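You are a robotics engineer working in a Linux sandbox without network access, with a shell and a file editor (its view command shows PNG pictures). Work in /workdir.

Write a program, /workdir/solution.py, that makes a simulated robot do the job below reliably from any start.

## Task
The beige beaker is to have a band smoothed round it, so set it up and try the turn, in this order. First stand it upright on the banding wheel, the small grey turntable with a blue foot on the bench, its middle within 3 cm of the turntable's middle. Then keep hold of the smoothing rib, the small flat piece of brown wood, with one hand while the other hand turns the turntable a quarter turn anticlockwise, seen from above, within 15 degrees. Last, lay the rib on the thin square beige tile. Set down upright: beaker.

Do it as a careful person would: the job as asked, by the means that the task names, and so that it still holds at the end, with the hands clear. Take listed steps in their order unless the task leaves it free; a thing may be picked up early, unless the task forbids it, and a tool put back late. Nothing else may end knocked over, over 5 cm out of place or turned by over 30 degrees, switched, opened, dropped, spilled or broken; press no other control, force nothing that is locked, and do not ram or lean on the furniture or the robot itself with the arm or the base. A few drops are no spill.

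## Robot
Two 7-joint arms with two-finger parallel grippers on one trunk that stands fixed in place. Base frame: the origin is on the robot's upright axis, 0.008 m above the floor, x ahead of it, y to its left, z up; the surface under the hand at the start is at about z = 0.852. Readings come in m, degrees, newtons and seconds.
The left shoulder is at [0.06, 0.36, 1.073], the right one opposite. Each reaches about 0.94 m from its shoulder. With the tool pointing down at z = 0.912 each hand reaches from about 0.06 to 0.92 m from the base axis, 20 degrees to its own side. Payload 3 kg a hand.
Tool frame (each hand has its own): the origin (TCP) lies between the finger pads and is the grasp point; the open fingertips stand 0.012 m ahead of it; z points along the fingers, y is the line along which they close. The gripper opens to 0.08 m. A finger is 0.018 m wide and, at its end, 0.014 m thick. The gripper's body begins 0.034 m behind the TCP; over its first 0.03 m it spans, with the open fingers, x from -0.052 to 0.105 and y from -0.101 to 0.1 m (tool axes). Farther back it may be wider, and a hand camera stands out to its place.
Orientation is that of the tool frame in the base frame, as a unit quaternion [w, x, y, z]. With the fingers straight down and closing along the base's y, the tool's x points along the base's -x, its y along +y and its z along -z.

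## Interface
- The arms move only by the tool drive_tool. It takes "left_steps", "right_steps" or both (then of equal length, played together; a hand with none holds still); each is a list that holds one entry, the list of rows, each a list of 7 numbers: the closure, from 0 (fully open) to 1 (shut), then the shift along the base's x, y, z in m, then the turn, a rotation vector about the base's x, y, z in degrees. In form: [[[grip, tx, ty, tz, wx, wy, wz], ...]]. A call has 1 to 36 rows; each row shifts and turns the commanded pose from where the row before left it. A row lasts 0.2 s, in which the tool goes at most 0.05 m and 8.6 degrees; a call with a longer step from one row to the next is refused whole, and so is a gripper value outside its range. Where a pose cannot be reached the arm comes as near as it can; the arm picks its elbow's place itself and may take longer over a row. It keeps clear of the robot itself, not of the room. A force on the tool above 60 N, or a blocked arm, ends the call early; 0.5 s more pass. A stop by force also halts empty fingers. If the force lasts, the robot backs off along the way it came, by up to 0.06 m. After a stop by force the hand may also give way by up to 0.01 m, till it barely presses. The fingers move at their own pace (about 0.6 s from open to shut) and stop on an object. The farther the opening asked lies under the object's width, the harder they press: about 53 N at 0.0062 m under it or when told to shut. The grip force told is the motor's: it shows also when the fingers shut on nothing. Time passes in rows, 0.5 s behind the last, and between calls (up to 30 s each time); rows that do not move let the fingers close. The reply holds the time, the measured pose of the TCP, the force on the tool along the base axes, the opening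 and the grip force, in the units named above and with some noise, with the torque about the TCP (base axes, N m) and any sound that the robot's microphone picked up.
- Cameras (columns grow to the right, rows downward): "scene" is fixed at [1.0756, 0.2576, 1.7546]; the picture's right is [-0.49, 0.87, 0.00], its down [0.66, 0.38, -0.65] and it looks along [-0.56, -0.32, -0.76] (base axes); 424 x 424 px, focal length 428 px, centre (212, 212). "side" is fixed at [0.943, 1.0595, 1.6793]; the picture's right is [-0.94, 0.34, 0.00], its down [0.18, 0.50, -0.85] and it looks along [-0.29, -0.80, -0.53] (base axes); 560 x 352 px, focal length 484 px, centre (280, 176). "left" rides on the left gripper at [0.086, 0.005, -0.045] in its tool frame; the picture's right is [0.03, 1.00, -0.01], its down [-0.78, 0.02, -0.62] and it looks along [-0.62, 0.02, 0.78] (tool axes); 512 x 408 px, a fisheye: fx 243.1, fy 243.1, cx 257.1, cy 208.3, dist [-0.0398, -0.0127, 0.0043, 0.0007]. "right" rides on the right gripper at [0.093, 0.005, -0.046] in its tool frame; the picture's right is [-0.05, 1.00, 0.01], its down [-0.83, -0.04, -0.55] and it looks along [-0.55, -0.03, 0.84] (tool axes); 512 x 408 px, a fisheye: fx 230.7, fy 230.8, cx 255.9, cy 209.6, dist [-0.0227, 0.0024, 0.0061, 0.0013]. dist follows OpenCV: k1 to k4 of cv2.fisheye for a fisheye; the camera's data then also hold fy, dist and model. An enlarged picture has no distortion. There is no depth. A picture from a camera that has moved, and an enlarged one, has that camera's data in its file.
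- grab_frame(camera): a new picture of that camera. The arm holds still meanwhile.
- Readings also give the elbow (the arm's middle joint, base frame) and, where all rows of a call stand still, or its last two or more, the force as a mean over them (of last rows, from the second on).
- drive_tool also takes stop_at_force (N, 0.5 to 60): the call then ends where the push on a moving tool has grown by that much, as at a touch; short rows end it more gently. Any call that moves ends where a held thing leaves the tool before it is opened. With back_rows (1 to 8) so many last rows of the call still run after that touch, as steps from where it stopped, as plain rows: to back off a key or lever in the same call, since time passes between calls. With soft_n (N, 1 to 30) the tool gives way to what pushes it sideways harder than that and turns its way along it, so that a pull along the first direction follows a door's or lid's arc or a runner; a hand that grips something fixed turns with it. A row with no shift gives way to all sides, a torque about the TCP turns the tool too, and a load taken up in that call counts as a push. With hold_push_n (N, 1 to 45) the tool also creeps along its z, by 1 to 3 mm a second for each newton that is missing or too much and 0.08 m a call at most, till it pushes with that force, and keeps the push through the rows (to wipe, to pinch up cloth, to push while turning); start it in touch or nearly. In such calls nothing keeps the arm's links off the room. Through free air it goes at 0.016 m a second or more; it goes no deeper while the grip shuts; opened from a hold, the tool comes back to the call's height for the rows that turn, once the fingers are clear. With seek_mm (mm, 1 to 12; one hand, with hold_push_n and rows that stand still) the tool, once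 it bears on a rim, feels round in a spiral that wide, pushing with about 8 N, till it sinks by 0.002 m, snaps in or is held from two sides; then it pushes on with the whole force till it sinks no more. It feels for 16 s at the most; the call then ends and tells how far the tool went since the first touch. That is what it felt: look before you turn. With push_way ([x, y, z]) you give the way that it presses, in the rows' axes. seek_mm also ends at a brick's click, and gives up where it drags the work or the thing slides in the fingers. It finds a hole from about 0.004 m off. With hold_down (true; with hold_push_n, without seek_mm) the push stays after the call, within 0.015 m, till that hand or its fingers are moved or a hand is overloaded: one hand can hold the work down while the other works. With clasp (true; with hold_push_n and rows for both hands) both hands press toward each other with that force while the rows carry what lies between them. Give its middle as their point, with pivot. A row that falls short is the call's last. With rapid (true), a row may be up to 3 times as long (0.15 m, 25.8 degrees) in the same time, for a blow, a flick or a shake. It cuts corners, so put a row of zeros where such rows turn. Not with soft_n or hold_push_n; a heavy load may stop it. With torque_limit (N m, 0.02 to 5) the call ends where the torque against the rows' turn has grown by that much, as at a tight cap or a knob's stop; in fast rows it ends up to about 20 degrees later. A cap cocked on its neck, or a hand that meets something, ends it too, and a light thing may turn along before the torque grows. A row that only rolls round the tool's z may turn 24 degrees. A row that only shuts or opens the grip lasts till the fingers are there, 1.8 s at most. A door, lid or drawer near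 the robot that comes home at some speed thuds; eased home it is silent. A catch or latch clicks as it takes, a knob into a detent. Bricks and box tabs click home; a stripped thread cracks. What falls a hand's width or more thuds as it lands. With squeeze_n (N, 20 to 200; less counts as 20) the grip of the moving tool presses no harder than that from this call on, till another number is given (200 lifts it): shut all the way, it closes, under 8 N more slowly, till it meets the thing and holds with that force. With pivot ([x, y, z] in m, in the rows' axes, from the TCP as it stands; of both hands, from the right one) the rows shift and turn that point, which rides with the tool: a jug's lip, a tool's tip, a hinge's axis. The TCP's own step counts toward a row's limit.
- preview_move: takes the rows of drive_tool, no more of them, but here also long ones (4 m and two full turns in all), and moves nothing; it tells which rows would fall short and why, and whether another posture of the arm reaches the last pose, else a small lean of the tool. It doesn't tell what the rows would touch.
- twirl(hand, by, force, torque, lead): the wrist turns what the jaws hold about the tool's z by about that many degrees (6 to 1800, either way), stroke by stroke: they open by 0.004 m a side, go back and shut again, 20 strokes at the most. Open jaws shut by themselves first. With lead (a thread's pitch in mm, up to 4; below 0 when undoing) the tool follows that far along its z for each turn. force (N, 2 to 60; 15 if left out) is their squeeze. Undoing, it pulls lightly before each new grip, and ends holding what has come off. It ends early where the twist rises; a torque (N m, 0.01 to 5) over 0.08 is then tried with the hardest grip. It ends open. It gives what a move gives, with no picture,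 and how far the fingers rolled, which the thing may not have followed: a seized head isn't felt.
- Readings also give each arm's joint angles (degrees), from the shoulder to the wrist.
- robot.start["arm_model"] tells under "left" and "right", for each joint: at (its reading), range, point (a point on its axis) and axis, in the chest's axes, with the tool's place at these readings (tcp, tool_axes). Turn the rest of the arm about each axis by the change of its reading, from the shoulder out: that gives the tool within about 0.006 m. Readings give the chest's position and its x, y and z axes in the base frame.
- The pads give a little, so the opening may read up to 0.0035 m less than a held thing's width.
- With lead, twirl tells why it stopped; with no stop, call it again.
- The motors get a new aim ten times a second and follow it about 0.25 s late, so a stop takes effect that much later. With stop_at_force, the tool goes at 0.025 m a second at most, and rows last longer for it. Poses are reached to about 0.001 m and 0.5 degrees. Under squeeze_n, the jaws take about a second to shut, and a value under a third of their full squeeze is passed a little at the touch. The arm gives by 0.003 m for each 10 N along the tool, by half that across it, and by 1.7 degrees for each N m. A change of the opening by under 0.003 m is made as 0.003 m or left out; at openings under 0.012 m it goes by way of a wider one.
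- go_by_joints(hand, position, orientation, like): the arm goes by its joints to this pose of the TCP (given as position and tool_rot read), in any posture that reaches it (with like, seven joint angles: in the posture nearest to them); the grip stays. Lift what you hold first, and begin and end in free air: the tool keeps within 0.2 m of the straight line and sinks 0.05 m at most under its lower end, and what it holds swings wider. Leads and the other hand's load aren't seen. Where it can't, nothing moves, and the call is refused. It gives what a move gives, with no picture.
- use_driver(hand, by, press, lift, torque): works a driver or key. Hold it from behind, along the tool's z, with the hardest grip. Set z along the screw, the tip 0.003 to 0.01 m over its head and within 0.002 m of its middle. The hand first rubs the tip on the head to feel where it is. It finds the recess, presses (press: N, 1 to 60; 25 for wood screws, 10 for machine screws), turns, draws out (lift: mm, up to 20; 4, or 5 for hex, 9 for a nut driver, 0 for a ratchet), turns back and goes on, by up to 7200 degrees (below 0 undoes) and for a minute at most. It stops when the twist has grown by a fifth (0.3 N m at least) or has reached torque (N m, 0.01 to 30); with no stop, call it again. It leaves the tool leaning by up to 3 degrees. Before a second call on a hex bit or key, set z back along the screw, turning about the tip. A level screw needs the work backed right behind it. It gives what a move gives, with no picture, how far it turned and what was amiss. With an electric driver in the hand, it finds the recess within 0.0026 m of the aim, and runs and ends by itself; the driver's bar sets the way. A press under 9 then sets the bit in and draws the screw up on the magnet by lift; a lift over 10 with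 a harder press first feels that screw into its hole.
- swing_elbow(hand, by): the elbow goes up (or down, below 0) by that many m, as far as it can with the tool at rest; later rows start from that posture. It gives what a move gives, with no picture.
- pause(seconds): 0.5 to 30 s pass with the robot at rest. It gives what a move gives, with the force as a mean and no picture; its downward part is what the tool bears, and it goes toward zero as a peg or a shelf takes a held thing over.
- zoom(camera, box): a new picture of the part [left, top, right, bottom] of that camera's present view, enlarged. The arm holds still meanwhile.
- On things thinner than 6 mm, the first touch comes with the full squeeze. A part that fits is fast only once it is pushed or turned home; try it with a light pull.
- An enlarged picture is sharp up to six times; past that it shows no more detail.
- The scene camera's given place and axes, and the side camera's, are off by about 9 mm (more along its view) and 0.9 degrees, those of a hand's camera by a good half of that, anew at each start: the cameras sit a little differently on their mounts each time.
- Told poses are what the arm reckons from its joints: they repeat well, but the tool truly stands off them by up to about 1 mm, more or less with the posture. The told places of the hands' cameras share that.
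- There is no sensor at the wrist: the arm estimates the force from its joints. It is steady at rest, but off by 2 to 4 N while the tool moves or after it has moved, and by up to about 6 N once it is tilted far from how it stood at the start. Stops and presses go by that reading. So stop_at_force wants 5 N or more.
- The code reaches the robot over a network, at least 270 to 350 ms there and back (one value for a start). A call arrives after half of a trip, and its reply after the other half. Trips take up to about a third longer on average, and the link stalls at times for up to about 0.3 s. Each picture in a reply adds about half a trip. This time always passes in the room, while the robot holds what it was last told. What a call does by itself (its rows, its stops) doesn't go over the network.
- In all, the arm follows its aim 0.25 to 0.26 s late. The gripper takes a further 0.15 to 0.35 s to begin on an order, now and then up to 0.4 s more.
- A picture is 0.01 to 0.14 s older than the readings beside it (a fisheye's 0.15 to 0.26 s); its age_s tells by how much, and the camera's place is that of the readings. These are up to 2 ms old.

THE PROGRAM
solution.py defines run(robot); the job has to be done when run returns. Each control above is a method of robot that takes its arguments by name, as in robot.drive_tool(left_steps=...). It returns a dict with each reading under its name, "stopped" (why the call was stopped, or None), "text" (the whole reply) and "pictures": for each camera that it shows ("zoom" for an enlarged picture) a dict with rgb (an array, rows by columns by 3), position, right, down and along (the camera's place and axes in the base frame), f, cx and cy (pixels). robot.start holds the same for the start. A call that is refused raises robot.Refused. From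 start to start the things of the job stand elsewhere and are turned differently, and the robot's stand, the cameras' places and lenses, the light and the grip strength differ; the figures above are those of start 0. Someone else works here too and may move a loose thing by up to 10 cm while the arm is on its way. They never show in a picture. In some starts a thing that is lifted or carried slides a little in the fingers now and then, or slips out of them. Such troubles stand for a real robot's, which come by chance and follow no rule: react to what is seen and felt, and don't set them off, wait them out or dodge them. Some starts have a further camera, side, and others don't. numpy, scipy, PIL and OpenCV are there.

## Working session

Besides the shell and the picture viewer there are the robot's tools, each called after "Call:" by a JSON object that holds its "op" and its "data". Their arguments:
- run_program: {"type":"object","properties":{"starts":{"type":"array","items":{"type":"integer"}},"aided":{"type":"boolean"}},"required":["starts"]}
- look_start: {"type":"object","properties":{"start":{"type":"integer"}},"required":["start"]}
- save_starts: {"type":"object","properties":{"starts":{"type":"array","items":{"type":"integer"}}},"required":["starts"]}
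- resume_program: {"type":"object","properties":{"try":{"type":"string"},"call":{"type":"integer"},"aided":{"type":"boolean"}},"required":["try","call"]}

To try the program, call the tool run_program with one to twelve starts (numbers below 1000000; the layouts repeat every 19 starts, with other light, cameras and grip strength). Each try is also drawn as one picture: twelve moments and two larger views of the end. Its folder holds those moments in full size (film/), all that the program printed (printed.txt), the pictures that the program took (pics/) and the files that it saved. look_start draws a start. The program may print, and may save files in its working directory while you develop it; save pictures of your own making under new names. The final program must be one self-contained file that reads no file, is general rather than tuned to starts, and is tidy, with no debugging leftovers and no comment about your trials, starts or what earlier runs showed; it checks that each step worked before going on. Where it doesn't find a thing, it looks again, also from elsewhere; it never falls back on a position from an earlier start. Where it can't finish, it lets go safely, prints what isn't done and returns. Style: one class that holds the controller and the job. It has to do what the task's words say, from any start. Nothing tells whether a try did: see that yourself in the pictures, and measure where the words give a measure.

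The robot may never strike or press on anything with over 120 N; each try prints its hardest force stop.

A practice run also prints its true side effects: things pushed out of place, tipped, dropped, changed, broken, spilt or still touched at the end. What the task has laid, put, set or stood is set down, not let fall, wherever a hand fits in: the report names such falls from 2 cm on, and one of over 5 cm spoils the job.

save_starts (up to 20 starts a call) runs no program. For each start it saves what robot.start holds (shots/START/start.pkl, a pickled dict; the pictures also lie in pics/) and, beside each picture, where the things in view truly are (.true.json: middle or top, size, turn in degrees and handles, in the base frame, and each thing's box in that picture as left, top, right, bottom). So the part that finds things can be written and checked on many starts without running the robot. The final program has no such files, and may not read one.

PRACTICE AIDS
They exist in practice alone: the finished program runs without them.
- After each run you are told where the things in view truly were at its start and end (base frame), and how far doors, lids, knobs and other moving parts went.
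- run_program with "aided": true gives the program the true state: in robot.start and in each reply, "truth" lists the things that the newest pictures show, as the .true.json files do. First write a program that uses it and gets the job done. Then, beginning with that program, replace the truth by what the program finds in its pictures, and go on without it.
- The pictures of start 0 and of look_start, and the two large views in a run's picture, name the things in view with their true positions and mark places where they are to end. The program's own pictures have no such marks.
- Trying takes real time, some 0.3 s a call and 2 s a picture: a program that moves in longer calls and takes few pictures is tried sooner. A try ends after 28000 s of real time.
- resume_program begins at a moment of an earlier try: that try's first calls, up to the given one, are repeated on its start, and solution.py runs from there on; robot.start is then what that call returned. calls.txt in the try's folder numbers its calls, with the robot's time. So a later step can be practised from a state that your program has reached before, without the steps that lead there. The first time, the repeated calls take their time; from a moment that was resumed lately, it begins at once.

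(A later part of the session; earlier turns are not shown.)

```bash
cd /workdir && sed -n 1,420p src/b_job.py
```

```text
# ---------------------------------------------------------------- the robot's shape

SIDE = {"left": 1, "right": -1}
OTHER = {"left": "right", "right": "left"}
FULL_OPENING = 0.08
FINGERTIP = 0.012
SQUEEZE = 60
YAWS = range(-240, 241, 15)
HAND_BODY = np.vstack([
    block((-0.022, -0.102, -0.1), (0.022, 0.102, -0.034)),
    block((-0.052, -0.02, -0.08), (0.108, 0.02, -0.036)),
    lathe((0.055, -0.1), (0.09, -0.13), (0.09, -0.16), (0.065, -0.2), (0.065, -0.25))[::2],
])


def plan(pose, back, cost=0.0, **details):
    """A pose to work at, the shift from it to where the hand waits first, and a cost."""
    return dict(pose=np.array(pose, float), back=back, cost=cost, **details)


def rim_grasps(beaker):
    """Pinches of a standing beaker's wall from above."""
    radius, _, half_height = half_size(beaker)
    axis = beaker["axes"][:, 2]
    tilt = Rotation.from_rotvec(np.cross(UP, axis)).as_matrix()
    grasps = []
    for yaw, side in itertools.product(YAWS, (1, -1)):
        spot = (half_height - 0.019) * UP + side * (radius - 0.0037) * heading(yaw + 90)
        turn = tilt @ turned(yaw, 0, -side * BEAKER_TAPER)
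        grasps.append(plan(make_pose(beaker["at"] + tilt @ spot, turn, yaw), 0.062 * axis,
                           opening=0.038, width=(0.002, 0.014)))
    return grasps


def mouth_grasps(beaker):
    """Pinches of a fallen beaker's wall, reaching into its mouth at a slant."""
    radius, _, half_height = half_size(beaker)
    axis = beaker["axes"][:, 2]
    grasps = []
    for yaw, side in itertools.product(bearing(axis) + np.array([-360, 0, 360]), (1, -1)):
        spot = (half_height - 0.013) * axis + side * (radius - 0.0035) * heading(yaw + 90)
        turn = turned(yaw, lean_of(beaker), -side * BEAKER_TAPER) @ turned(0, -25)
        grasps.append(plan(make_pose(beaker["at"] + spot, turn, yaw), 0.045 * axis + 0.008 * UP,
                           opening=0.032, width=(0.002, 0.016)))
    return grasps


def belly_grasps(beaker):
    """Grips across a fallen beaker's narrow end from above."""
    axis = beaker["axes"][:, 2]
    at = beaker["at"] - 0.55 * half_size(beaker)[2] * axis + 0.004 * UP
    return [plan([*at, bearing(axis) + turn, 0, 0], 0.065 * UP, cost=turn % 360 / 90,
                 opening=FULL_OPENING, width=(0.05, 0.078))
            for turn in range(-360, 361, 180)]


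def edge_grasps(rib):
    """Grips across the rib's width, with the fingertips down at its underside."""
    _, half_width, half_height = half_size(rib)
    lengthwise, crosswise = rib["axes"].T[:2]
    middle = rib["at"] + (FINGERTIP - half_height - half_width * abs(crosswise[2])) * UP
    width = 2 * half_width
    return [plan([*(middle + along * lengthwise), bearing(lengthwise) + turn, 0, 0], 0.055 * UP,
                 cost=50 * abs(along) - 40 * room, opening=min(width + room, FULL_OPENING),
                 width=(width - 0.012, width + 0.008), on_floor=True)
            for turn in range(-360, 361, 180) for along in (0, -0.013, 0.013, -0.026, 0.026)
            for room in (0.022, 0.011)]


def top_touches(thing, way):
    """Poses with shut fingertips on a lying thing that is to be drawn along a bearing."""
    lead = 0.022 * (thing["kind"] == "rib") * heading(way)
    spot = thing["at"] + lead + (half_size(thing).min() + FINGERTIP) * UP
    return [plan([*spot, yaw, pitch, 0], 0.05 * UP, abs(pitch) / 20, opening=0)
            for yaw in YAWS for pitch in (0, -20, 20)]


def on_wheel(wheel, yaw, depth=0.0):
    """The pose with shut fingertips near the wheel's edge and the hand leaning outward."""
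    spot = wheel["at"] - (half_size(wheel)[0] - 0.015) * heading(yaw)
    return np.r_[spot[:2], top_of(wheel) + FINGERTIP + 0.002 - depth, yaw, -19, 0]


# ---------------------------------------------------------------- controller and job

class Potter:
    """Drives the two arms and does the job. A step that cannot be done raises RuntimeError."""

    def __init__(self, robot):
        self.robot = robot
        self.readings = robot.start
        self.fixed_cameras = [name for name in robot.start["pictures"] if name not in SIDE]
        self.shoulder = {hand: np.add(robot.start["chest position"], arm["point"][0])
                         for hand, arm in robot.start["arm_model"].items()}
        self.aim = {hand: self.measured(hand) for hand in SIDE}
        self.opening = dict.fromkeys(SIDE, FULL_OPENING)
        self.load = {}
        self.dropped_by = {}
        self.misses = []
        self.mounting = {}
        self.things = {}
        self.bench = NOMINAL_BENCH
        self.bench_top = self.clutter = self.first_pattern = None

    # -- moving

    def measured(self, hand):
        w, x, y, z = self.readings[hand + "_tool_rot"]
        at = self.readings[hand + "_position"]
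        twist = SIDE[hand] * self.readings[hand + "_joint angles"][6]
        return make_pose(at, Rotation.from_quat([x, y, z, w]).as_matrix() @ FINGERS_DOWN,
                         bearing(at - self.shoulder[hand]) + twist)

    def rows(self, hand, poses):
        closure = 1 - self.opening[hand] / FULL_OPENING
        rows = []
        for a, b in zip([self.aim[hand], *poses], poses):
            turn = Rotation.from_matrix(tool_axes(b) @ tool_axes(a).T).as_rotvec(degrees=True)
            rows.append(np.r_[closure, b[:3] - a[:3], turn].tolist())
        return [rows]

    def follow(self, paths, **options):
        """Drive hands through poses, one a row. Tells whether they got to the end."""
        length = max(map(len, paths.values()))
        paths = {hand: path + path[-1:] * (length - len(path)) for hand, path in paths.items()}
        for first in range(0, length, 36):
            parts = {hand: path[first:first + 36] for hand, path in paths.items()}
            steps = {hand + "_steps": self.rows(hand, part) for hand, part in parts.items()}
            self.readings = self.robot.drive_tool(**steps, **options)
            complete = not self.readings["stopped"] and "out of reach" not in self.readings["text"]
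            for hand, part in parts.items():
                now = self.measured(hand)
                astray = np.abs(now - part[-1]) > [0.002, 0.002, 0.0025 * complete, 1.2, 1.2, 1.2]
                self.aim[hand] = np.where(astray, now, part[-1])
            if not self.track_loads(parts) or not complete:
                return False
        return True

    def track_loads(self, driven):
        """Move held things along with the hands. Tells whether all are still held."""
        slipped = "left the tool" in str(self.readings["stopped"])
        lost = [hand for hand, load in self.load.items() if slipped and hand in driven
                or self.readings[hand + "_opening"] < load["least_opening"]]
        for hand in lost:
            kind = self.load.pop(hand)["kind"]
            self.dropped_by[kind] = hand
            print(f"The {kind} has left the {hand} hand.")
        for hand, load in self.load.items():
            self.things[load["kind"]] = self.load_at(hand, self.measured(hand))
        return not lost

    def load_at(self, hand, pose):
        load, axes = self.load[hand], tool_axes(pose)
        return make_thing(load["kind"], pose[:3] + axes @ load["at"], axes @ load["axes"],
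                          load["size"])

    def note_load(self, hand, thing, least_opening):
        """Remember how a thing sits in the fingers, in the tool's axes."""
        pose = self.measured(hand)
        axes = tool_axes(pose)
        self.things[thing["kind"]] = thing
        self.load[hand] = dict(thing, at=(thing["at"] - pose[:3]) @ axes,
                               axes=axes.T @ thing["axes"], least_opening=least_opening)

    def between(self, hand, a, b, shares):
        """Poses on the way from a to b, which swings round the shoulder."""
        shoulder = self.shoulder[hand]
        first, last = (np.r_[apart(p, shoulder), bearing(p[:3] - shoulder), p[2:]] for p in (a, b))
        polar = first + np.outer(shares, last - first)
        return [np.r_[(shoulder + p[0] * heading(p[1]))[:2], p[2:]] for p in polar]

    def eased(self, hand, waypoints, step):
        """Poses, one a row, that start and stop gently at each waypoint."""
        poses = []
        for a, b in zip([self.aim[hand], *waypoints], waypoints):
            trace = np.diff(self.between(hand, a, b, np.linspace(0, 1, 9)), axis=0) * 8
            needed = max(np.linalg.norm(trace[:, :3], axis=1).max() / step,
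                         np.abs(trace[0, 3:]).sum() / 8)
            speeds = np.zeros(0)
            while speeds.sum() < needed - 1e-6:
                ramp = np.arange(1, len(speeds) + 2) / 3
                speeds = np.minimum(np.minimum(ramp, ramp[::-1]), 1)
            poses += self.between(hand, a, b, speeds.cumsum() / max(speeds.sum(), 1e-6))
        return poses or [waypoints[-1]]

    def move(self, hand, *waypoints):
        step = 0.03 if hand in self.load else 0.045
        return self.follow({hand: self.eased(hand, waypoints, step)})

    def rise(self, hand, by):
        return self.move(hand, shifted(self.aim[hand], by * UP))

    def travel(self, hand, goal):
        """Go to a pose by a clear route, and by a new one if the arm falls short on the way."""
        held = hand in self.load
        for _ in range(3):
            if self.move(hand, *self.route(hand, goal)):
                return True
            if self.readings["stopped"] or held and hand not in self.load:
                break
        return False

    def feel(self, hand, goal, slack):
        """Creep towards a pose till a touch. Tells whether it ended within slack of it."""
        held = hand in self.load
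        for force in (6, 7, 9):
            start = self.aim[hand]
            count = int(np.linalg.norm(goal[:3] - start[:3]) / 0.004) + 1
            self.follow({hand: self.between(hand, start, goal, np.arange(1, count + 1) / count)},
                        stop_at_force=force)
            if held and hand not in self.load:
                return False
            if np.linalg.norm(goal[:3] - self.aim[hand][:3]) < slack:
                return True
        return False

    def set_fingers(self, hand, opening):
        self.opening[hand] = opening
        self.follow({hand: [self.aim[hand]] * 3}, squeeze_n=SQUEEZE)
        return self.readings[hand + "_opening"]

    def park(self, hand):
        """Take an empty hand up and out to its own side."""
        rest = np.array([0.38, SIDE[hand] * 0.6, self.bench + 0.33, SIDE[hand] * 20, 0, 0])
        if hand not in self.load and np.linalg.norm(rest[:3] - self.aim[hand][:3]) > 0.03:
            self.travel(hand, rest)

    # -- planning

    def hand_points(self, hand, pose, opening):
        """Points of the hand's body, and points of its fingers and load."""
        axes = tool_axes(pose)
        finger = block((-0.009, opening / 2, -0.03), (0.009, opening / 2 + 0.016, FINGERTIP))
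        tips = pose[:3] + np.vstack([finger, finger * [1, -1, 1]]) @ axes.T
        if hand in self.load:
            tips = np.vstack([tips, corners(self.load_at(hand, pose))])
        return pose[:3] + HAND_BODY @ axes.T, tips

    def clearance(self, points, ignore=None):
        """The least gap between these points and the tall things on the bench."""
        gap = 1.0
        held = [load["kind"] for load in self.load.values()]
        for kind in ("wheel", "beaker", "bottle"):
            if kind in self.things and kind not in (ignore, *held):
                middle, outline = self.things[kind]["at"], corners(self.things[kind])
                gap = min(gap, np.maximum(apart(points, middle) - apart(outline, middle).max(),
                                          points[:, 2] - outline[:, 2].max()).min())
        return gap

    def is_clear(self, hand, pose, gap):
        points = np.vstack(self.hand_points(hand, pose, self.opening[hand]))
        return self.clearance(points) > gap and points[:, 2].min() > self.bench + 0.035

    def route(self, hand, goal):
        """Waypoints that clear what stands on the bench, lifting a load no sooner than needed."""
        start = self.aim[hand]
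        way = self.between(hand, start, at_height(goal, start[2]), np.linspace(0, 1, 24))
        while hand in self.load and len(way) > 1 and self.is_clear(hand, way[1], 0.03):
            del way[0]
        for level in max(start[2], goal[2]) + np.arange(0, 0.27, 0.015):
            if all(self.is_clear(hand, at_height(pose, level), 0.014) for pose in way):
                break
        return [way[0], at_height(way[0], level), at_height(goal, level), goal]

    def strain(self, hand, pose):
        """How awkward a pose is for the arm; infinite where it is out of reach."""
        shoulder = self.shoulder[hand]
        outward = bearing(pose[:3] - shoulder)
        tilt = turned(*pose[3:]) @ turned(-pose[3])
        wrist = pose[:3] + tilt @ (0.207 * UP - 0.088 * heading(outward))
        span = np.linalg.norm(wrist - shoulder)
        twist = SIDE[hand] * (pose[3] - outward)
        if not (0.215 < span < 0.71 and -200 < twist < 125 and wrist[2] > self.bench + 0.11):
            return np.inf
        return 40 * max(0, span - 0.66, 0.27 - span) + (twist / 100) ** 2

    def price(self, hand, option, ignore=None):
        """A plan's cost with its strain and its nearness to other things added."""
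        pose = option["pose"]
        strain = max(self.strain(hand, pose), self.strain(hand, shifted(pose, option["back"])))
        if strain == np.inf:
            return strain
        body, tips = self.hand_points(hand, pose, option["opening"])
        gap = self.clearance(np.vstack([body, body + option["back"], tips + 0.035 * UP]), ignore)
        if gap < 0.004:
            return np.inf
        points = np.vstack([body, tips])
        cells = (points[points[:, 2] < self.bench + 0.03, :2] - AREA[0]) / CELL
        cells = np.clip(cells.round().astype(int), 0, np.array(self.clutter.shape) - 1)
        tile = self.things["tile"]
        crowded = (self.clutter[cells[:, 0], cells[:, 1]].any()
                   or (beyond_edge(tile, points[points[:, 2] < top_of(tile) - 0.005]) < 0).any())
        missed = sum(apart(pose, miss) < 0.018 for miss in self.misses)
        return option["cost"] + strain + 150 * max(0, 0.03 - gap) + 2 * crowded + 3 * missed

    def choose(self, hand, options, ignore=None):
        """The best plan that the arm can reach, with the other hand out of its way; or None."""
        prices = np.array([self.price(hand, option, ignore) for option in options])
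        for index in prices.argsort()[:min(10, np.isfinite(prices).sum())]:
            self.make_way(OTHER[hand])
            option = options[index]
            way = [*self.route(hand, shifted(option["pose"], option["back"])), option["pose"]]
            poses = [pose for a, b in zip([self.aim[hand], *way], way)
                     for pose in self.between(hand, a, b, [0.25, 0.5, 0.75, 1])]
            preview = self.robot.preview_move(**{hand + "_steps": self.rows(hand, poses)})
            if "fall short" not in preview["text"]:
                return option
        return None

    @staticmethod
    def nearest(options, chosen):
        """Of plans made anew, the one that stands for an earlier choice."""
        def difference(option):
            return (np.linalg.norm((option["pose"] - chosen["pose"]) * [500, 500, 0, 1, 1, 1])
                    + abs(option["cost"] - chosen["cost"]))
        return min(options, key=difference)

    def room_for(self, kind):
        """For each cell of the AREA grid, how far the bench's edge and the other things are."""
        plane = grid(*AREA, CELL, self.bench)
        bare = cv2.erode(self.bench_top.astype(np.uint8), np.ones((21, 21)), borderValue=0) > 0
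        bare &= ~self.clutter
        for thing in self.things.values():
            if thing["kind"] != kind:
                bare &= apart(plane, thing["at"]) > apart(corners(thing), thing["at"]).max()
        return cv2.distanceTransform(bare.astype(np.uint8), cv2.DIST_L2, 5) * CELL

    def free_spots(self, kind):
        """Bare places on the bench that both hands reach well, each with a cost."""
        plane, room = grid(*AREA, CELL, self.bench), self.room_for(kind)
        for shoulder in self.shoulder.values():
            room[np.abs(apart(plane, shoulder) - 0.54) > 0.17] = 0
        spots = []
        while len(spots) < 6 and room.max() > 0.06:
            spot = plane[np.unravel_index(room.argmax(), room.shape)]
            spots.append((spot, -30 * min(room.max(), 0.11)))
            room[apart(plane, spot) < 0.06] = 0
        return spots

    # -- looking

    def make_view(self, camera, picture):
        """A view, with the parts of the picture that the robot itself covers marked."""
        view = dict(picture, camera=camera)
        remount(view, self.mounting.get(camera, np.zeros(6)))
        rgb = np.asarray(picture["rgb"], np.float32)
        view["colour"] = np.log(cv2.GaussianBlur(rgb, (0, 0), 0.7) + 8)
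        height, width = rgb.shape[:2]
        pixels = np.stack(np.meshgrid(np.arange(1.5, width, 4), np.arange(1.5, height, 4)), -1)
        sight = rays(view, pixels)
        covered = np.zeros(pixels.shape[:2], bool)
        if view.get("model") == "fisheye":
            covered |= apart(pixels, (width / 2, height / 2)) > 0.475 * width
        for hand in SIDE:
            pose = self.measured(hand)
            axes, half = tool_axes(pose), self.readings[hand + "_opening"] / 2
            eye, local = (view["eye"] - pose[:3]) @ axes, sight @ axes + 1e-9
            for box in ([(-0.032, -0.11, -0.11), (0.028, 0.11, -0.027)],
                        [(-0.015, half - 0.005, -0.04), (0.015, half + 0.03, 0.017)],
                        [(-0.015, 0.005 - half, -0.04), (0.015, -half - 0.03, 0.017)]):
                a, b = ((corner - eye) / local for corner in box)
                covered |= np.maximum(np.minimum(a, b).max(-1), 0) < np.maximum(a, b).min(-1)
            if hand != camera:
                arm = [pose[:3] - 0.14 * axes[:, 2], pose[:3] - 0.24 * axes[:, 2],
                       self.readings[hand + "_elbow"], self.shoulder[hand]]
                for ball in np.linspace(arm[:-1], arm[1:], 8).reshape(-1, 3) - view["eye"]:
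                    covered |= sight @ ball > np.sqrt(max(ball @ ball - 0.075 ** 2, 0))
        view["clear"] = cv2.resize((~covered).astype(np.uint8), (width, height),
                                   interpolation=cv2.INTER_NEAREST)
        return view

    def look(self, *cameras):
        return [self.make_view(name, self.robot.grab_frame(camera=name)["pictures"][name])
                for name in cameras]

    def lookouts(self, hand):
        """Poses high over the bench from which a hand's camera sees it from several sides."""
        spots = {"left": ((0.45, 0.24, 0, 25), (0.54, 0.3, 40, 25), (0.6, 0.32, -60, 5)),
                 "right": ((0.45, -0.16, 0, 25), (0.58, -0.12, -40, 25), (0.66, -0.2, 60, 5))}
        return [np.array([x, y, self.bench + 0.34, yaw, pitch, 0])
                for x, y, yaw, pitch in spots[hand]]

    def unhidden(self, kind, views):
        """The views with what taller or held things may hide of this kind masked out."""
        order = ["beaker", "bottle", "wheel", "rib", "tile"]
        screens = [self.things[name] for name in order[:order.index(kind)] if name in self.things]
        if kind == "rib" and self.rests_on("rib", "wheel"):
            screens = [thing for thing in screens if thing["kind"] != "wheel"]
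        return [screened(view, screens) for view in views]

    def rests_on(self, kind, support):
        if kind not in self.things or support not in self.things:
            return False
        thing, under = self.things[kind], self.things[support]
        return (abs(foot_of(thing) - top_of(under)) < 0.007
                and apart(thing["at"], under["at"]) < apart(corners(under), under["at"]).max())

    def floors(self, kind):
        """The levels a thing may rest on: height, region of the AREA grid and tints there."""
        plane = grid(*AREA, CELL, self.bench)
        floors = [(self.bench + WHEEL_HEIGHT * (kind == "wheel"), self.bench_top, TINTS[kind])]
        if kind in CARRIED and "tile" in self.things:
            tile = self.things["tile"]
            off, tints = beyond_edge(tile, plane), TINTS.get(kind + " by tile", TINTS[kind])
            floors += [(top_of(tile), off < 0.005, tints),
                       (self.bench, np.abs(off - 0.03) < 0.04, tints)]
        if kind in CARRIED and "wheel" in self.things:
            wheel = self.things["wheel"]
            floors.append((top_of(wheel), apart(plane, wheel["at"]) < half_size(wheel)[0],
                           TINTS[kind]))
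        return floors

    def search(self, kind, views, within=np.inf):
        """The best match for a kind of thing on the bench, so near to where it last was."""
        best = dict(self.things.get(kind, make_thing(kind, np.zeros(3))), score=0.0)
        plane = grid(*AREA, CELL, self.bench)
        near = apart(plane, best["at"]) < within
        shift = (0.05, 0.05, 0.004 * (kind == "wheel"))
```

```bash
cd /workdir && sed -n '421,$p' src/b_job.py | head -c 29000
```

```text
        matches = [best]
        for floor, region, tints in self.floors(kind):
            rough = [fit(views, guess, tints, shift)
                     for guess in guesses(views, best, tints[0], floor, region & near)]
            for found in sorted(rough, key=score_of)[-3:]:
                found = refit(views, found, tints, shift=shift)
                if apart(plane[region], found["at"]).min() < CELL:
                    matches.append(fit_askew(views, found, tints) if kind in CARRIED else found)
        return max(matches, key=score_of)

    def confirm(self, kind, views):
        """Tells whether a thing is still about where it was, and notes its exact place."""
        views, thing = self.unhidden(kind, views), self.things[kind]
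        found = max((refit(views, thing, tints) for name, tints in TINTS.items()
                     if name.startswith(kind)), key=score_of)
        moved = apart(found["at"], thing["at"])
        if moved > 0.03 or found["score"] < np.interp(moved, (0.004, 0.01), (0.52, 0.7)):
            return False
        self.things[kind] = found
        return True

    def find(self, kind, hand, views=()):
        """Search for a thing with all cameras, and then from other places."""
        views = [*(views or self.look(hand)), *self.look(*self.fixed_cameras)]
        scouts = [scout for scout in (hand, OTHER[hand]) if scout not in self.load]
        posts = [(scout, pose) for scout in scouts for pose in self.lookouts(scout)]
        needed = 0.7
        while True:
            for some, within in ((self.unhidden(kind, views), 0.18), (views, np.inf)):
                found = self.search(kind, some, within)
                if found["score"] > needed:
                    self.things[kind] = found
                    return
            if not posts:
                raise RuntimeError(f"the {kind} cannot be found")
            scout, pose = posts.pop(0)
            self.make_way(OTHER[scout])
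            self.travel(scout, pose)
            views = self.look(scout, *self.fixed_cameras)
            needed = max(needed - 0.07, 0.56)

    def stays(self, kind, hand, views=None):
        """Look at a thing again, finding it if need be. Tells whether all is as it was."""
        before, aim = self.things[kind], self.aim[hand]
        views = views or self.look(hand)
        if not self.confirm(kind, views):
            self.find(kind, hand, views)
        after = self.things[kind]
        return (np.linalg.norm(after["at"] - before["at"]) < 0.012
                and after["axes"][:, 2] @ before["axes"][:, 2] > 0.95
                and np.allclose(self.aim[hand], aim))

    def survey(self):
        """Look over the bench, true up the cameras on it and find the things."""
        views = [self.make_view(*item) for item in self.robot.start["pictures"].items()]
        result = None
        for offset in (np.zeros(3), np.array([-0.04, 0.03, 0.0])):
            for poses in zip(*map(self.lookouts, SIDE)):
                self.follow({hand: self.eased(hand, self.route(hand, shifted(pose, offset)), 0.045)
                             for hand, pose in zip(SIDE, poses)})
                views += self.look(*SIDE)
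            result = calibrate(views)
            if result:
                self.bench, self.mounting = result
                self.bench_top, self.clutter = map_bench(views, self.bench)
                for kind in ("wheel", "tile", "beaker", "rib", "bottle"):
                    found = self.search(kind, self.unhidden(kind, views))
                    if found["score"] > (0.35 if kind == "bottle" else 0.55):
                        self.things[kind] = found
            missing = {"wheel", "tile", "beaker", "rib"} - set(self.things)
            if not missing:
                break
        if not self.mounting:
            raise RuntimeError("the bench cannot be made out")
        for kind in sorted(missing, reverse=True):
            self.find(kind, "right")
        plane = grid(*AREA, CELL, self.bench)
        for thing in self.things.values():
            radius = apart(corners(thing), thing["at"]).max()
            self.clutter &= apart(plane, thing["at"]) > max(radius + 0.005, 0.06)
        self.first_pattern = wheel_pattern(self.unhidden("wheel", views), self.things["wheel"])

    # -- taking and putting

    def approach(self, hand, option, kind):
        """Bring an empty hand to a plan's waiting place. Tells whether the thing is still there."""
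        self.opening[hand] = option["opening"]
        return self.travel(hand, shifted(option["pose"], option["back"])) and self.stays(kind, hand)

    def grasp(self, hand, kind, grasps_of):
        """One try at lifting a thing. None if this hand has no way to, else whether it holds."""
        grasp = self.choose(hand, grasps_of(self.things[kind]), ignore=kind)
        if not grasp:
            return None
        if not self.approach(hand, grasp, kind):
            return False
        grasp = self.nearest(grasps_of(self.things[kind]), grasp)
        waiting = shifted(grasp["pose"], grasp["back"])
        self.move(hand, waiting)
        if grasp.get("on_floor"):
            arrived = (self.feel(hand, shifted(grasp["pose"], -0.014 * UP), 0.0185)
                       and self.rise(hand, 0.001))
        else:
            arrived = self.feel(hand, grasp["pose"], 0.006)
        if arrived:
            least, most = grasp["width"]
            if least < self.set_fingers(hand, 0) < most:
                self.note_load(hand, self.things[kind], 0.7 * least)
                self.misses.clear()
                return self.rise(hand, 0.042)
            self.set_fingers(hand, grasp["opening"])
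        self.misses.append(grasp["pose"])
        self.move(hand, waiting)
        self.stays(kind, hand)
        return False

    def try_hands(self, kind, hands, grasps_of):
        """Let the first free hand that has a way to the thing try. Gives that hand, or None."""
        return next((hand for hand in hands if hand not in self.load
                     and self.grasp(hand, kind, grasps_of) is not None), None)

    def take(self, kind, hands):
        """Get a thing into one of these hands, the first for choice. Gives that hand."""
        for _ in range(10):
            for hand, load in self.load.items():
                if load["kind"] == kind:
                    return hand
            if kind in self.dropped_by:
                hand = self.dropped_by.pop(kind)
                self.set_fingers(hand, 0.03)
                self.rise(hand, max(0.02, self.bench + 0.22 - self.aim[hand][2]))
                self.find(kind, hand)
            if kind == "beaker" and not lies(self.things[kind]):
                hand = self.try_hands(kind, hands, rim_grasps)
            elif len(self.misses) > 1:
                hand = self.drag(kind, hands)
            elif kind == "rib":
                hand = self.try_hands(kind, hands, edge_grasps) or self.drag(kind, hands)
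            else:
                hand = (self.try_hands(kind, hands, mouth_grasps) or self.swing_round(hands)
                        or self.drag(kind, hands))
            if not hand:
                raise RuntimeError(f"no hand can get at the {kind}")
        raise RuntimeError(f"the {kind} could not be picked up")

    def drag(self, kind, hands):
        """Draw a thing that is hard to grip to where there is more room. Gives the hand used."""
        thing, plane = self.things[kind], grid(*AREA, CELL, self.bench)
        appeal = self.room_for(kind) / (apart(plane, thing["at"]) + 0.05)
        way = bearing(plane[np.unravel_index(appeal.argmax(), appeal.shape)] - thing["at"])
        self.misses.clear()
        for hand in hands:
            touch = hand not in self.load and self.choose(hand, top_touches(thing, way), kind)
            if touch:
                if self.approach(hand, touch, kind):
                    if self.feel(hand, shifted(touch["pose"], -0.012 * UP), 0.024):
                        goal = shifted(self.aim[hand], 0.06 * heading(way))
                        self.follow({hand: self.eased(hand, [goal], 0.004)}, hold_push_n=8)
                    self.rise(hand, 0.07)
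                    self.find(kind, hand)
                return hand
        return None

    def swing_round(self, hands):
        """Lay the fallen beaker where, and so that, the right hand can reach into its mouth."""
        hand = self.try_hands("beaker", hands, belly_grasps)
        if hand in self.load:
            options = self.placings(hand, self.free_spots("beaker"), upright=False)
            for option in options:
                option["cost"] += min(self.price("right", grasp) for grasp in
                                      mouth_grasps(self.load_at(hand, option["pose"])))
            placing = self.choose(hand, options)
            if not placing:
                raise RuntimeError("there is no room to stand the beaker up")
            if self.travel(hand, shifted(placing["pose"], placing["back"])):
                self.set_down(hand, placing)
            if hand in self.load:
                raise RuntimeError("the fallen beaker could not be laid down again")
        return hand

    def placings(self, hand, spots, upright=True):
        """Plans that rest the held thing on one of these spots, turned any way."""
        load = self.load[hand]
        x, y, z = FINGERS_DOWN @ load["axes"][:, 2] if upright else UP
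        level = np.r_[0, 0, 0, 0, np.degrees([-np.arcsin(x), np.arctan2(y, z)])]
        thing = self.load_at(hand, level)
        foot = np.r_[thing["at"][:2], foot_of(thing)]
        opening = min(self.readings[hand + "_opening"] + 0.022, FULL_OPENING)
        return [plan([*(spot - turned(yaw) @ foot), yaw, *level[4:]], 0.03 * UP, cost,
                     opening=opening)
                for spot, cost in spots for yaw in YAWS]

    def set_down(self, hand, placing):
        """Lower the load till it rests, let go and look at it. Tells whether it was set down."""
        if not (self.move(hand, shifted(placing["pose"], placing["back"]))
                and self.feel(hand, shifted(placing["pose"], -0.014 * UP), 0.036)):
            return False
        kind = self.load[hand]["kind"]
        self.things[kind] = self.load_at(hand, placing["pose"])
        del self.load[hand]
        self.set_fingers(hand, placing["opening"])
        self.rise(hand, 0.075)
        self.stays(kind, hand)
        return True

    def put(self, hand, spots_of, support=None):
        """One try at setting the load down. None if no spot is in reach, else whether it is down."""
        placing = self.choose(hand, self.placings(hand, spots_of()))
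        if not placing:
            return None
        return (self.travel(hand, shifted(placing["pose"], placing["back"]))
                and (not support or self.stays(support, hand)) and hand in self.load
                and self.set_down(hand, self.nearest(self.placings(hand, spots_of()), placing)))

    def deliver(self, kind, hands, support, spots_of, is_there):
        """Bring a thing onto its support, by way of the bench if the hands have to change."""
        for _ in range(10):
            hand = self.take(kind, hands)
            is_down = self.put(hand, spots_of, support)
            if is_down is None:
                self.hand_over(hand)
                hands = (OTHER[hand], hand)
            elif is_down and is_there():
                return
        raise RuntimeError(f"the {kind} could not be set on the {support}")

    def hand_over(self, hand):
        spots = self.free_spots(self.load[hand]["kind"])
        if self.put(hand, lambda: spots) is None:
            raise RuntimeError("there is no free place on the bench to change hands")

    def make_way(self, hand):
        """Take a hand, with whatever it holds, out of the other one's way."""
        if hand not in self.load:
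            self.park(hand)
            return
        pose = self.aim[hand]
        edge = max(self.things["wheel"]["at"][1] + 0.42, 0.25) if hand == "left" else 0.25
        if SIDE[hand] * pose[1] < edge - 0.02:
            spot = np.r_[0.46, SIDE[hand] * edge, pose[2]]
            swing = bearing(spot - self.shoulder[hand]) - bearing(pose[:3] - self.shoulder[hand])
            self.travel(hand, np.r_[spot, pose[3] + swing, pose[4:]])

    # -- the wheel

    def wheel_angle(self):
        """Look at the wheel and the beaker. Gives how far the wheel is turned from the start."""
        self.make_way("left")
        for aside in (0, 25, -25, 0):
            middle = self.things["wheel"]["at"]
            yaw = bearing(middle - self.shoulder["right"]) + aside
            self.travel("right", np.r_[middle - 0.035 * heading(yaw) + 0.155 * UP, yaw, 0, 0])
            views = self.look("right")
            if all([self.stays(kind, "right", views) for kind in ("beaker", "wheel")]):
                pattern = wheel_pattern(self.unhidden("wheel", views), self.things["wheel"])
                angle = turn_between(self.first_pattern, pattern)
                if angle is not None:
                    return angle
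        raise RuntimeError("the wheel's turn cannot be read")

    def stroke(self, angle):
        """Press the right fingertips on the wheel's top and lead it round by this angle."""
        wheel = self.things["wheel"]
        facing = bearing(wheel["at"] - self.shoulder["right"])
        options = [plan(on_wheel(wheel, yaw), 0.03 * UP, opening=0,
                        cost=self.strain("right", on_wheel(wheel, yaw + angle)))
                   for yaw in facing - angle / 2 + np.arange(-30, 31, 10)]
        start = self.choose("right", options, ignore="wheel")
        if not start:
            raise RuntimeError("the right hand cannot get at the wheel")
        if not self.approach("right", start, "wheel"):
            return
        yaw = start["pose"][3]
        if self.feel("right", on_wheel(wheel, yaw, 0.012), 0.02) and "left" in self.load:
            depth = start["pose"][2] - self.aim["right"][2] + 0.0035
            shares = (1 - np.cos(np.linspace(0, np.pi, int(abs(angle) / 4) + 6))) / 2
            arc = [on_wheel(wheel, yaw + share * angle, depth) for share in (0, *shares, 1)]
            self.follow({"right": arc, "left": [self.aim["left"]]})
        self.follow({"right": self.eased("right", [shifted(self.aim["right"], 0.03 * UP)], 0.008)})

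    # -- the job

    def beaker_stands(self, within):
        beaker = self.things["beaker"]
        return (self.rests_on("beaker", "wheel") and not lies(beaker)
                and apart(beaker["at"], self.things["wheel"]["at"]) < within)

    def rib_lies(self):
        return (self.rests_on("rib", "tile")
                and beyond_edge(self.things["tile"], self.things["rib"]["at"]) < -0.03)

    def stand_beaker(self):
        def middle():
            wheel = self.things["wheel"]
            return [(np.r_[wheel["at"][:2], top_of(wheel)], 0)]

        self.deliver("beaker", ("right", "left"), "wheel", middle,
                     lambda: self.beaker_stands(0.014))

    def turn_wheel(self):
        """Make the quarter turn in one unbroken hold of the rib, from the start again if need be."""
        unbroken = False
        for _ in range(14):
            if "left" not in self.load:
                unbroken = False
                if self.take("rib", ("left", "right")) == "right":
                    self.hand_over("right")
                    continue
            angle = self.wheel_angle()
            if not self.beaker_stands(0.024):
                unbroken = False
                self.stand_beaker()
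            elif unbroken and abs(angle - 90) < 7:
                return
            elif "left" in self.load:
                unbroken = unbroken or abs(angle) < 7
                self.stroke(np.clip(wrap(90 * unbroken - angle), -100, 100))
        raise RuntimeError("the wheel could not be turned")

    def lay_rib(self):
        def near_middle():
            tile = self.things["tile"]
            middle = np.r_[tile["at"][:2], top_of(tile)]
            return [(middle, 0)] + [(middle + off * heading(way), (off / 0.011) ** 2)
                                    for off in (0.009, 0.018) for way in range(0, 360, 45)]

        self.park("right")
        self.deliver("rib", ("left", "right"), "tile", near_middle, self.rib_lies)

    def check_result(self):
        """See, last with the hands clear, that all is still right; redo what is not."""
        for _ in range(4):
            angle = self.wheel_angle()
            self.park("right")
            views = self.look(*self.fixed_cameras)
            for kind in ("beaker", "rib", "tile"):
                self.stays(kind, "right", views)
            if abs(angle - 90) > 12 or not self.beaker_stands(0.026):
                self.turn_wheel()
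            elif self.rib_lies():
                return
            self.lay_rib()
        raise RuntimeError("the things do not stay as they were left")

    def let_go(self):
        """Set down whatever is still held, and take both hands clear."""
        for hand in list(self.load):
            pose = self.aim[hand]
            drop = foot_of(self.load_at(hand, pose)) - self.bench
            self.feel(hand, shifted(pose, -(drop + 0.01) * UP), 0.02)
            self.load.pop(hand, None)
            self.set_fingers(hand, min(self.readings[hand + "_opening"] + 0.025, FULL_OPENING))
            self.rise(hand, 0.08)
        for hand in SIDE:
            self.park(hand)

    def work(self):
        steps = [("find the things", self.survey),
                 ("stand the beaker on the wheel", self.stand_beaker),
                 ("turn the wheel while holding the rib", self.turn_wheel),
                 ("lay the rib on the tile", self.lay_rib),
                 ("check that it all holds", self.check_result)]
        try:
            while steps:
                steps[0][1]()
                print(f"Done: {steps.pop(0)[0]}.")
        except (RuntimeError, self.robot.Refused) as trouble:
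            print(f"Stopped, because {trouble}. Not done: {'; '.join(name for name, _ in steps)}.")
        finally:
            self.let_go()


def run(robot):
    Potter(robot).work()
```

```bash
cd /workdir && cat ed.py odd.sh src/c_dev.py src/d_drop.py && ls runs | tail -20
```

```text
class F:
    def __init__(s, p): s.p = '/workdir/src/' + p; s.s = open(s.p).read()
    def __enter__(s): return s
    def __exit__(s, t, *a):
        if t is None: open(s.p, 'w').write(s.s)
    def rep(s, a, b, cnt=1):
        assert s.s.count(a) == cnt, (s.s.count(a), a)
        s.s = s.s.replace(a, b)
    def cut(s, a, b, new=''):
        i = s.s.index(a); k = s.s.index(b, i); s.s = s.s[:i] + new + s.s[k:]
# unusual lines in the logs of a run
for d in runs/$1_*; do echo "== $d"; grep -v "PRINT Done" $d/log.txt | awk 'NR>5 || /sc0\.[0-6]/ && !/bottle/ || /bottle.*sc0\.[0-3]/' | grep -- '-> False\|-> None\|search\|!!\|PRINT\|sc0\.[0-6]' | grep -v "stroke\|^[0-9]* *grasp\|^[0-9]* *put\|travel" | cut -c1-${2:-125} | head -${3:-10}; done


# ======== development wrapper (not part of the final program)
import pickle, time, traceback
_LOG = open('log.txt', 'w')
def _f(x):
    if isinstance(x, dict):
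        if 'kind' in x: return f"<{x['kind']} {np.round(x['at'],3).tolist()} yaw{bearing(x['axes'][:,2 if lies(x) else 0]):.0f} lean{lean_of(x):.0f} s{x['size'][0]:.2f} sc{x['score']:.2f}>"
        if 'pose' in x: return 'plan' + _f(x['pose'])
        if 'rgb' in x: return x.get('camera', 'pic')
    if isinstance(x, np.ndarray): return '[' + ' '.join(f'{v:.3f}' if i < 3 else f'{v:.0f}' for i, v in enumerate(x)) + ']'
    if isinstance(x, (list, tuple)): return '(' + ','.join(map(_f, x[:5])) + ')' if len(x) < 6 else f'({len(x)})'
    if callable(x): return x.__name__
    if isinstance(x, float): return f'{x:.4f}'
    return str(x)
def log(*a): _LOG.write(' '.join(map(_f, a)) + '\n'); _LOG.flush()
_print = print
def print(*a):
    log('PRINT', *a)
    if not a[0].startswith('Done'): _print(*a)
_NAMES = {'beaker': 'biscuit beaker', 'rib': 'wooden rib', 'tile': 'large biscuit tile', 'wheel': 'banding wheel top'}
class _Spy:
    def __init__(s, r): s._r = r; s.truth = {}; s._note(r.start)
    def _note(s, x):
        if isinstance(x, dict) and x.get('truth'):
            t = x['truth']; t = t['things'] if isinstance(t, dict) else t
            s.truth = {**s.truth, **{e['name']: e for e in t}}
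        return x
    def __getattr__(s, n):
        a = getattr(s._r, n)
        return (lambda **k: s._note(a(**k))) if n == 'grab_frame' else a
class Dev(Potter):
    pics = []; depth = 0; stack = []
    def __init__(s, robot): super().__init__(_Spy(robot))
    def err(s, t):
        e = s.robot.truth.get(_NAMES.get(t['kind']))
        if not e: return ''
        return f"TRUE d={np.round((t['at'] - e['centre']) * 1000).astype(int).tolist()} yaw{e.get('yaw', e.get('now'))} tilt{e.get('tilt', '')}"
    def make_view(s, camera, picture):
        v = super().make_view(camera, picture)
        s.pics.append(dict(camera=camera, picture=picture, truth=s.robot.truth, readings={k: x for k, x in s.readings.items() if k != 'pictures'}, things=dict(s.things), load=dict(s.load), stack=list(s.stack)))
        v['index'] = len(s.pics) - 1
        return v
    def follow(s, paths, **o):
        r = super().follow(paths, **o)
        extra = [k + ':' + str(x)[:90] for k, x in s.readings.items() if k not in s.robot.start and k != 'truth' and 'allow' not in k and 'mean' not in k and 'as was asked' not in str(x)]
        if extra: log('  ' * s.depth, '!!', *extra, *[s.measured(h) for h in paths])
        return r
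def _wrap(name, show):
    def w(s, *a, **k):
        s.depth += 1; s.stack.append(name); t = time.process_time()
        try: r = getattr(super(Dev, s), name)(*a, **k)
        finally: s.depth -= 1; s.stack.pop()
        log(f"{s.readings['t']:.0f}" + ' ' * s.depth, name, *[x for x in a if not isinstance(x, list)], '->', r, *show(s, r, *a))
        return r
    setattr(Dev, name, w)
_no = lambda s, *a: []
for _n in 'choose grasp put stroke set_fingers swing_round'.split(): _wrap(_n, _no)
_ix = lambda vs: 'p' + ','.join(str(v['index']) for v in vs)
_wrap('wheel_angle', lambda s, r: [s.err(s.things['wheel'])])
_wrap('search', lambda s, r, k, vs, *a: [_ix(vs), s.err(r)])
_wrap('confirm', lambda s, r, k, vs: [s.things[k], _ix(vs), s.err(s.things[k])])
_wrap('feel', lambda s, r, h, *a: [s.measured(h)])
_wrap('travel', lambda s, r, h, *a: [str(np.round(s.readings[h + '_joint angles']).astype(int))])
Runner = Dev
def run(robot):
    j = Runner(robot)
    try: j.work()
    except Exception: log(traceback.format_exc()); raise
    finally: pickle.dump(dict(pics=j.pics, start={k: x for k, x in robot.start.items()}, state={k: getattr(j, k) for k in ('mounting', 'bench', 'bench_top', 'clutter', 'first_pattern', 'things')}), open('pics.pkl', 'wb'))

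# ======== forced drops (development only)
class Drop(Dev):
    MODE = 'tip edge turn'
    def __init__(s, robot):
        super().__init__(robot)
        s.rng = np.random.default_rng(int(abs(robot.start['left_position'][0]) * 1e4) + int(robot.start['pictures']['scene']['rgb'].sum()) % 1000)
        s.todo = list(s.MODE.split())
    def spill(s, hand, rest):
        load = s.load.pop(hand)
        s.opening[hand] = min(0.08, s.readings[hand + '_opening'] + 0.03)
        s.follow({hand: rest})
        s.rise(hand, 0.03)
        s.load[hand] = load
        s.set_fingers(hand, 0)
        log('#### forced drop', load['kind'], s.aim[hand])
    def put(s, hand, spots_of, support=None):
        kind = s.load[hand]['kind']
        if kind == 'beaker' and 'tip' in s.todo:
            s.todo.remove('tip')
            for _ in range(300):
                a = s.aim[hand]; w = s.things['wheel']['at']
                xy = a[:2] + s.rng.uniform(0.1, 0.75) * (w[:2] - a[:2]) + s.rng.normal(0, 0.03, 2)
                g = np.r_[0, 0, 0, s.rng.uniform(-180, 200), 62, 0]
                t = s.load_at(hand, g)
                g[:3] = np.r_[xy - t['at'][:2], s.bench + 0.02 - foot_of(t)]
                o = plan(g, 0.05 * UP, opening=0.03)
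                if s.clearance(corners(s.load_at(hand, g))) > 0.005 and s.price(hand, o) < 9 and s.choose(hand, [o]): break
            s.travel(hand, shifted(g, 0.05 * UP)); s.move(hand, g)
            load = s.load.pop(hand)
            s.set_fingers(hand, 0.035)
            s.move(hand, shifted(g, -0.06 * tool_axes(g)[:, 2])); s.rise(hand, 0.08)
            s.move(hand, np.r_[xy, s.bench + 0.17, bearing(w - s.shoulder[hand]), 0, 0])
            s.load[hand] = load
            s.set_fingers(hand, 0)
            log('#### forced tip', g)
            return False
        if kind == 'rib' and 'edge' in s.todo:
            s.todo.remove('edge')
            tile = s.things['tile']
            for _ in range(300):
                p = tile['at'] + np.r_[s.rng.uniform(-0.1, 0.1, 2), 0.02]
                if not -0.005 < beyond_edge(tile, p) < 0.03: continue
                o = s.placings(hand, [(p, 0)]); o = o[s.rng.integers(len(o))]
                if s.price(hand, o) < 6 and s.choose(hand, [o]):
                    s.travel(hand, shifted(o['pose'], o['back'])); s.move(hand, o['pose'])
                    if hand in s.load: s.spill(hand, [s.aim[hand]] * 4)
                    return False
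        if kind in s.todo:
            s.todo.remove(kind)
            placing = s.choose(hand, s.placings(hand, spots_of()))
            if placing:
                path = s.eased(hand, s.route(hand, shifted(placing['pose'], placing['back'])), 0.03)
                k = s.rng.integers(1, max(2, len(path) - 3))
                s.follow({hand: path[:k]})
                s.spill(hand, (path[k:] + path[-1:] * 4)[:5])
                return False
        return super().put(hand, spots_of, support)
    def stroke(s, angle):
        if 'turn' in s.todo:
            s.todo.remove('turn')
            super().stroke(angle * s.rng.uniform(0.3, 0.8))
            s.spill('left', [s.aim['left']] * 3)
        else:
            super().stroke(angle)
Runner = Drop
007_start7
007_start9
008_start11
008_start12
008_start3
008_start4
008_start7
008_start9
009_start31
009_start32
009_start33
009_start34
009_start35
009_start36
009_start37
009_start38
009_start39
009_start40
009_start41
009_start42
```

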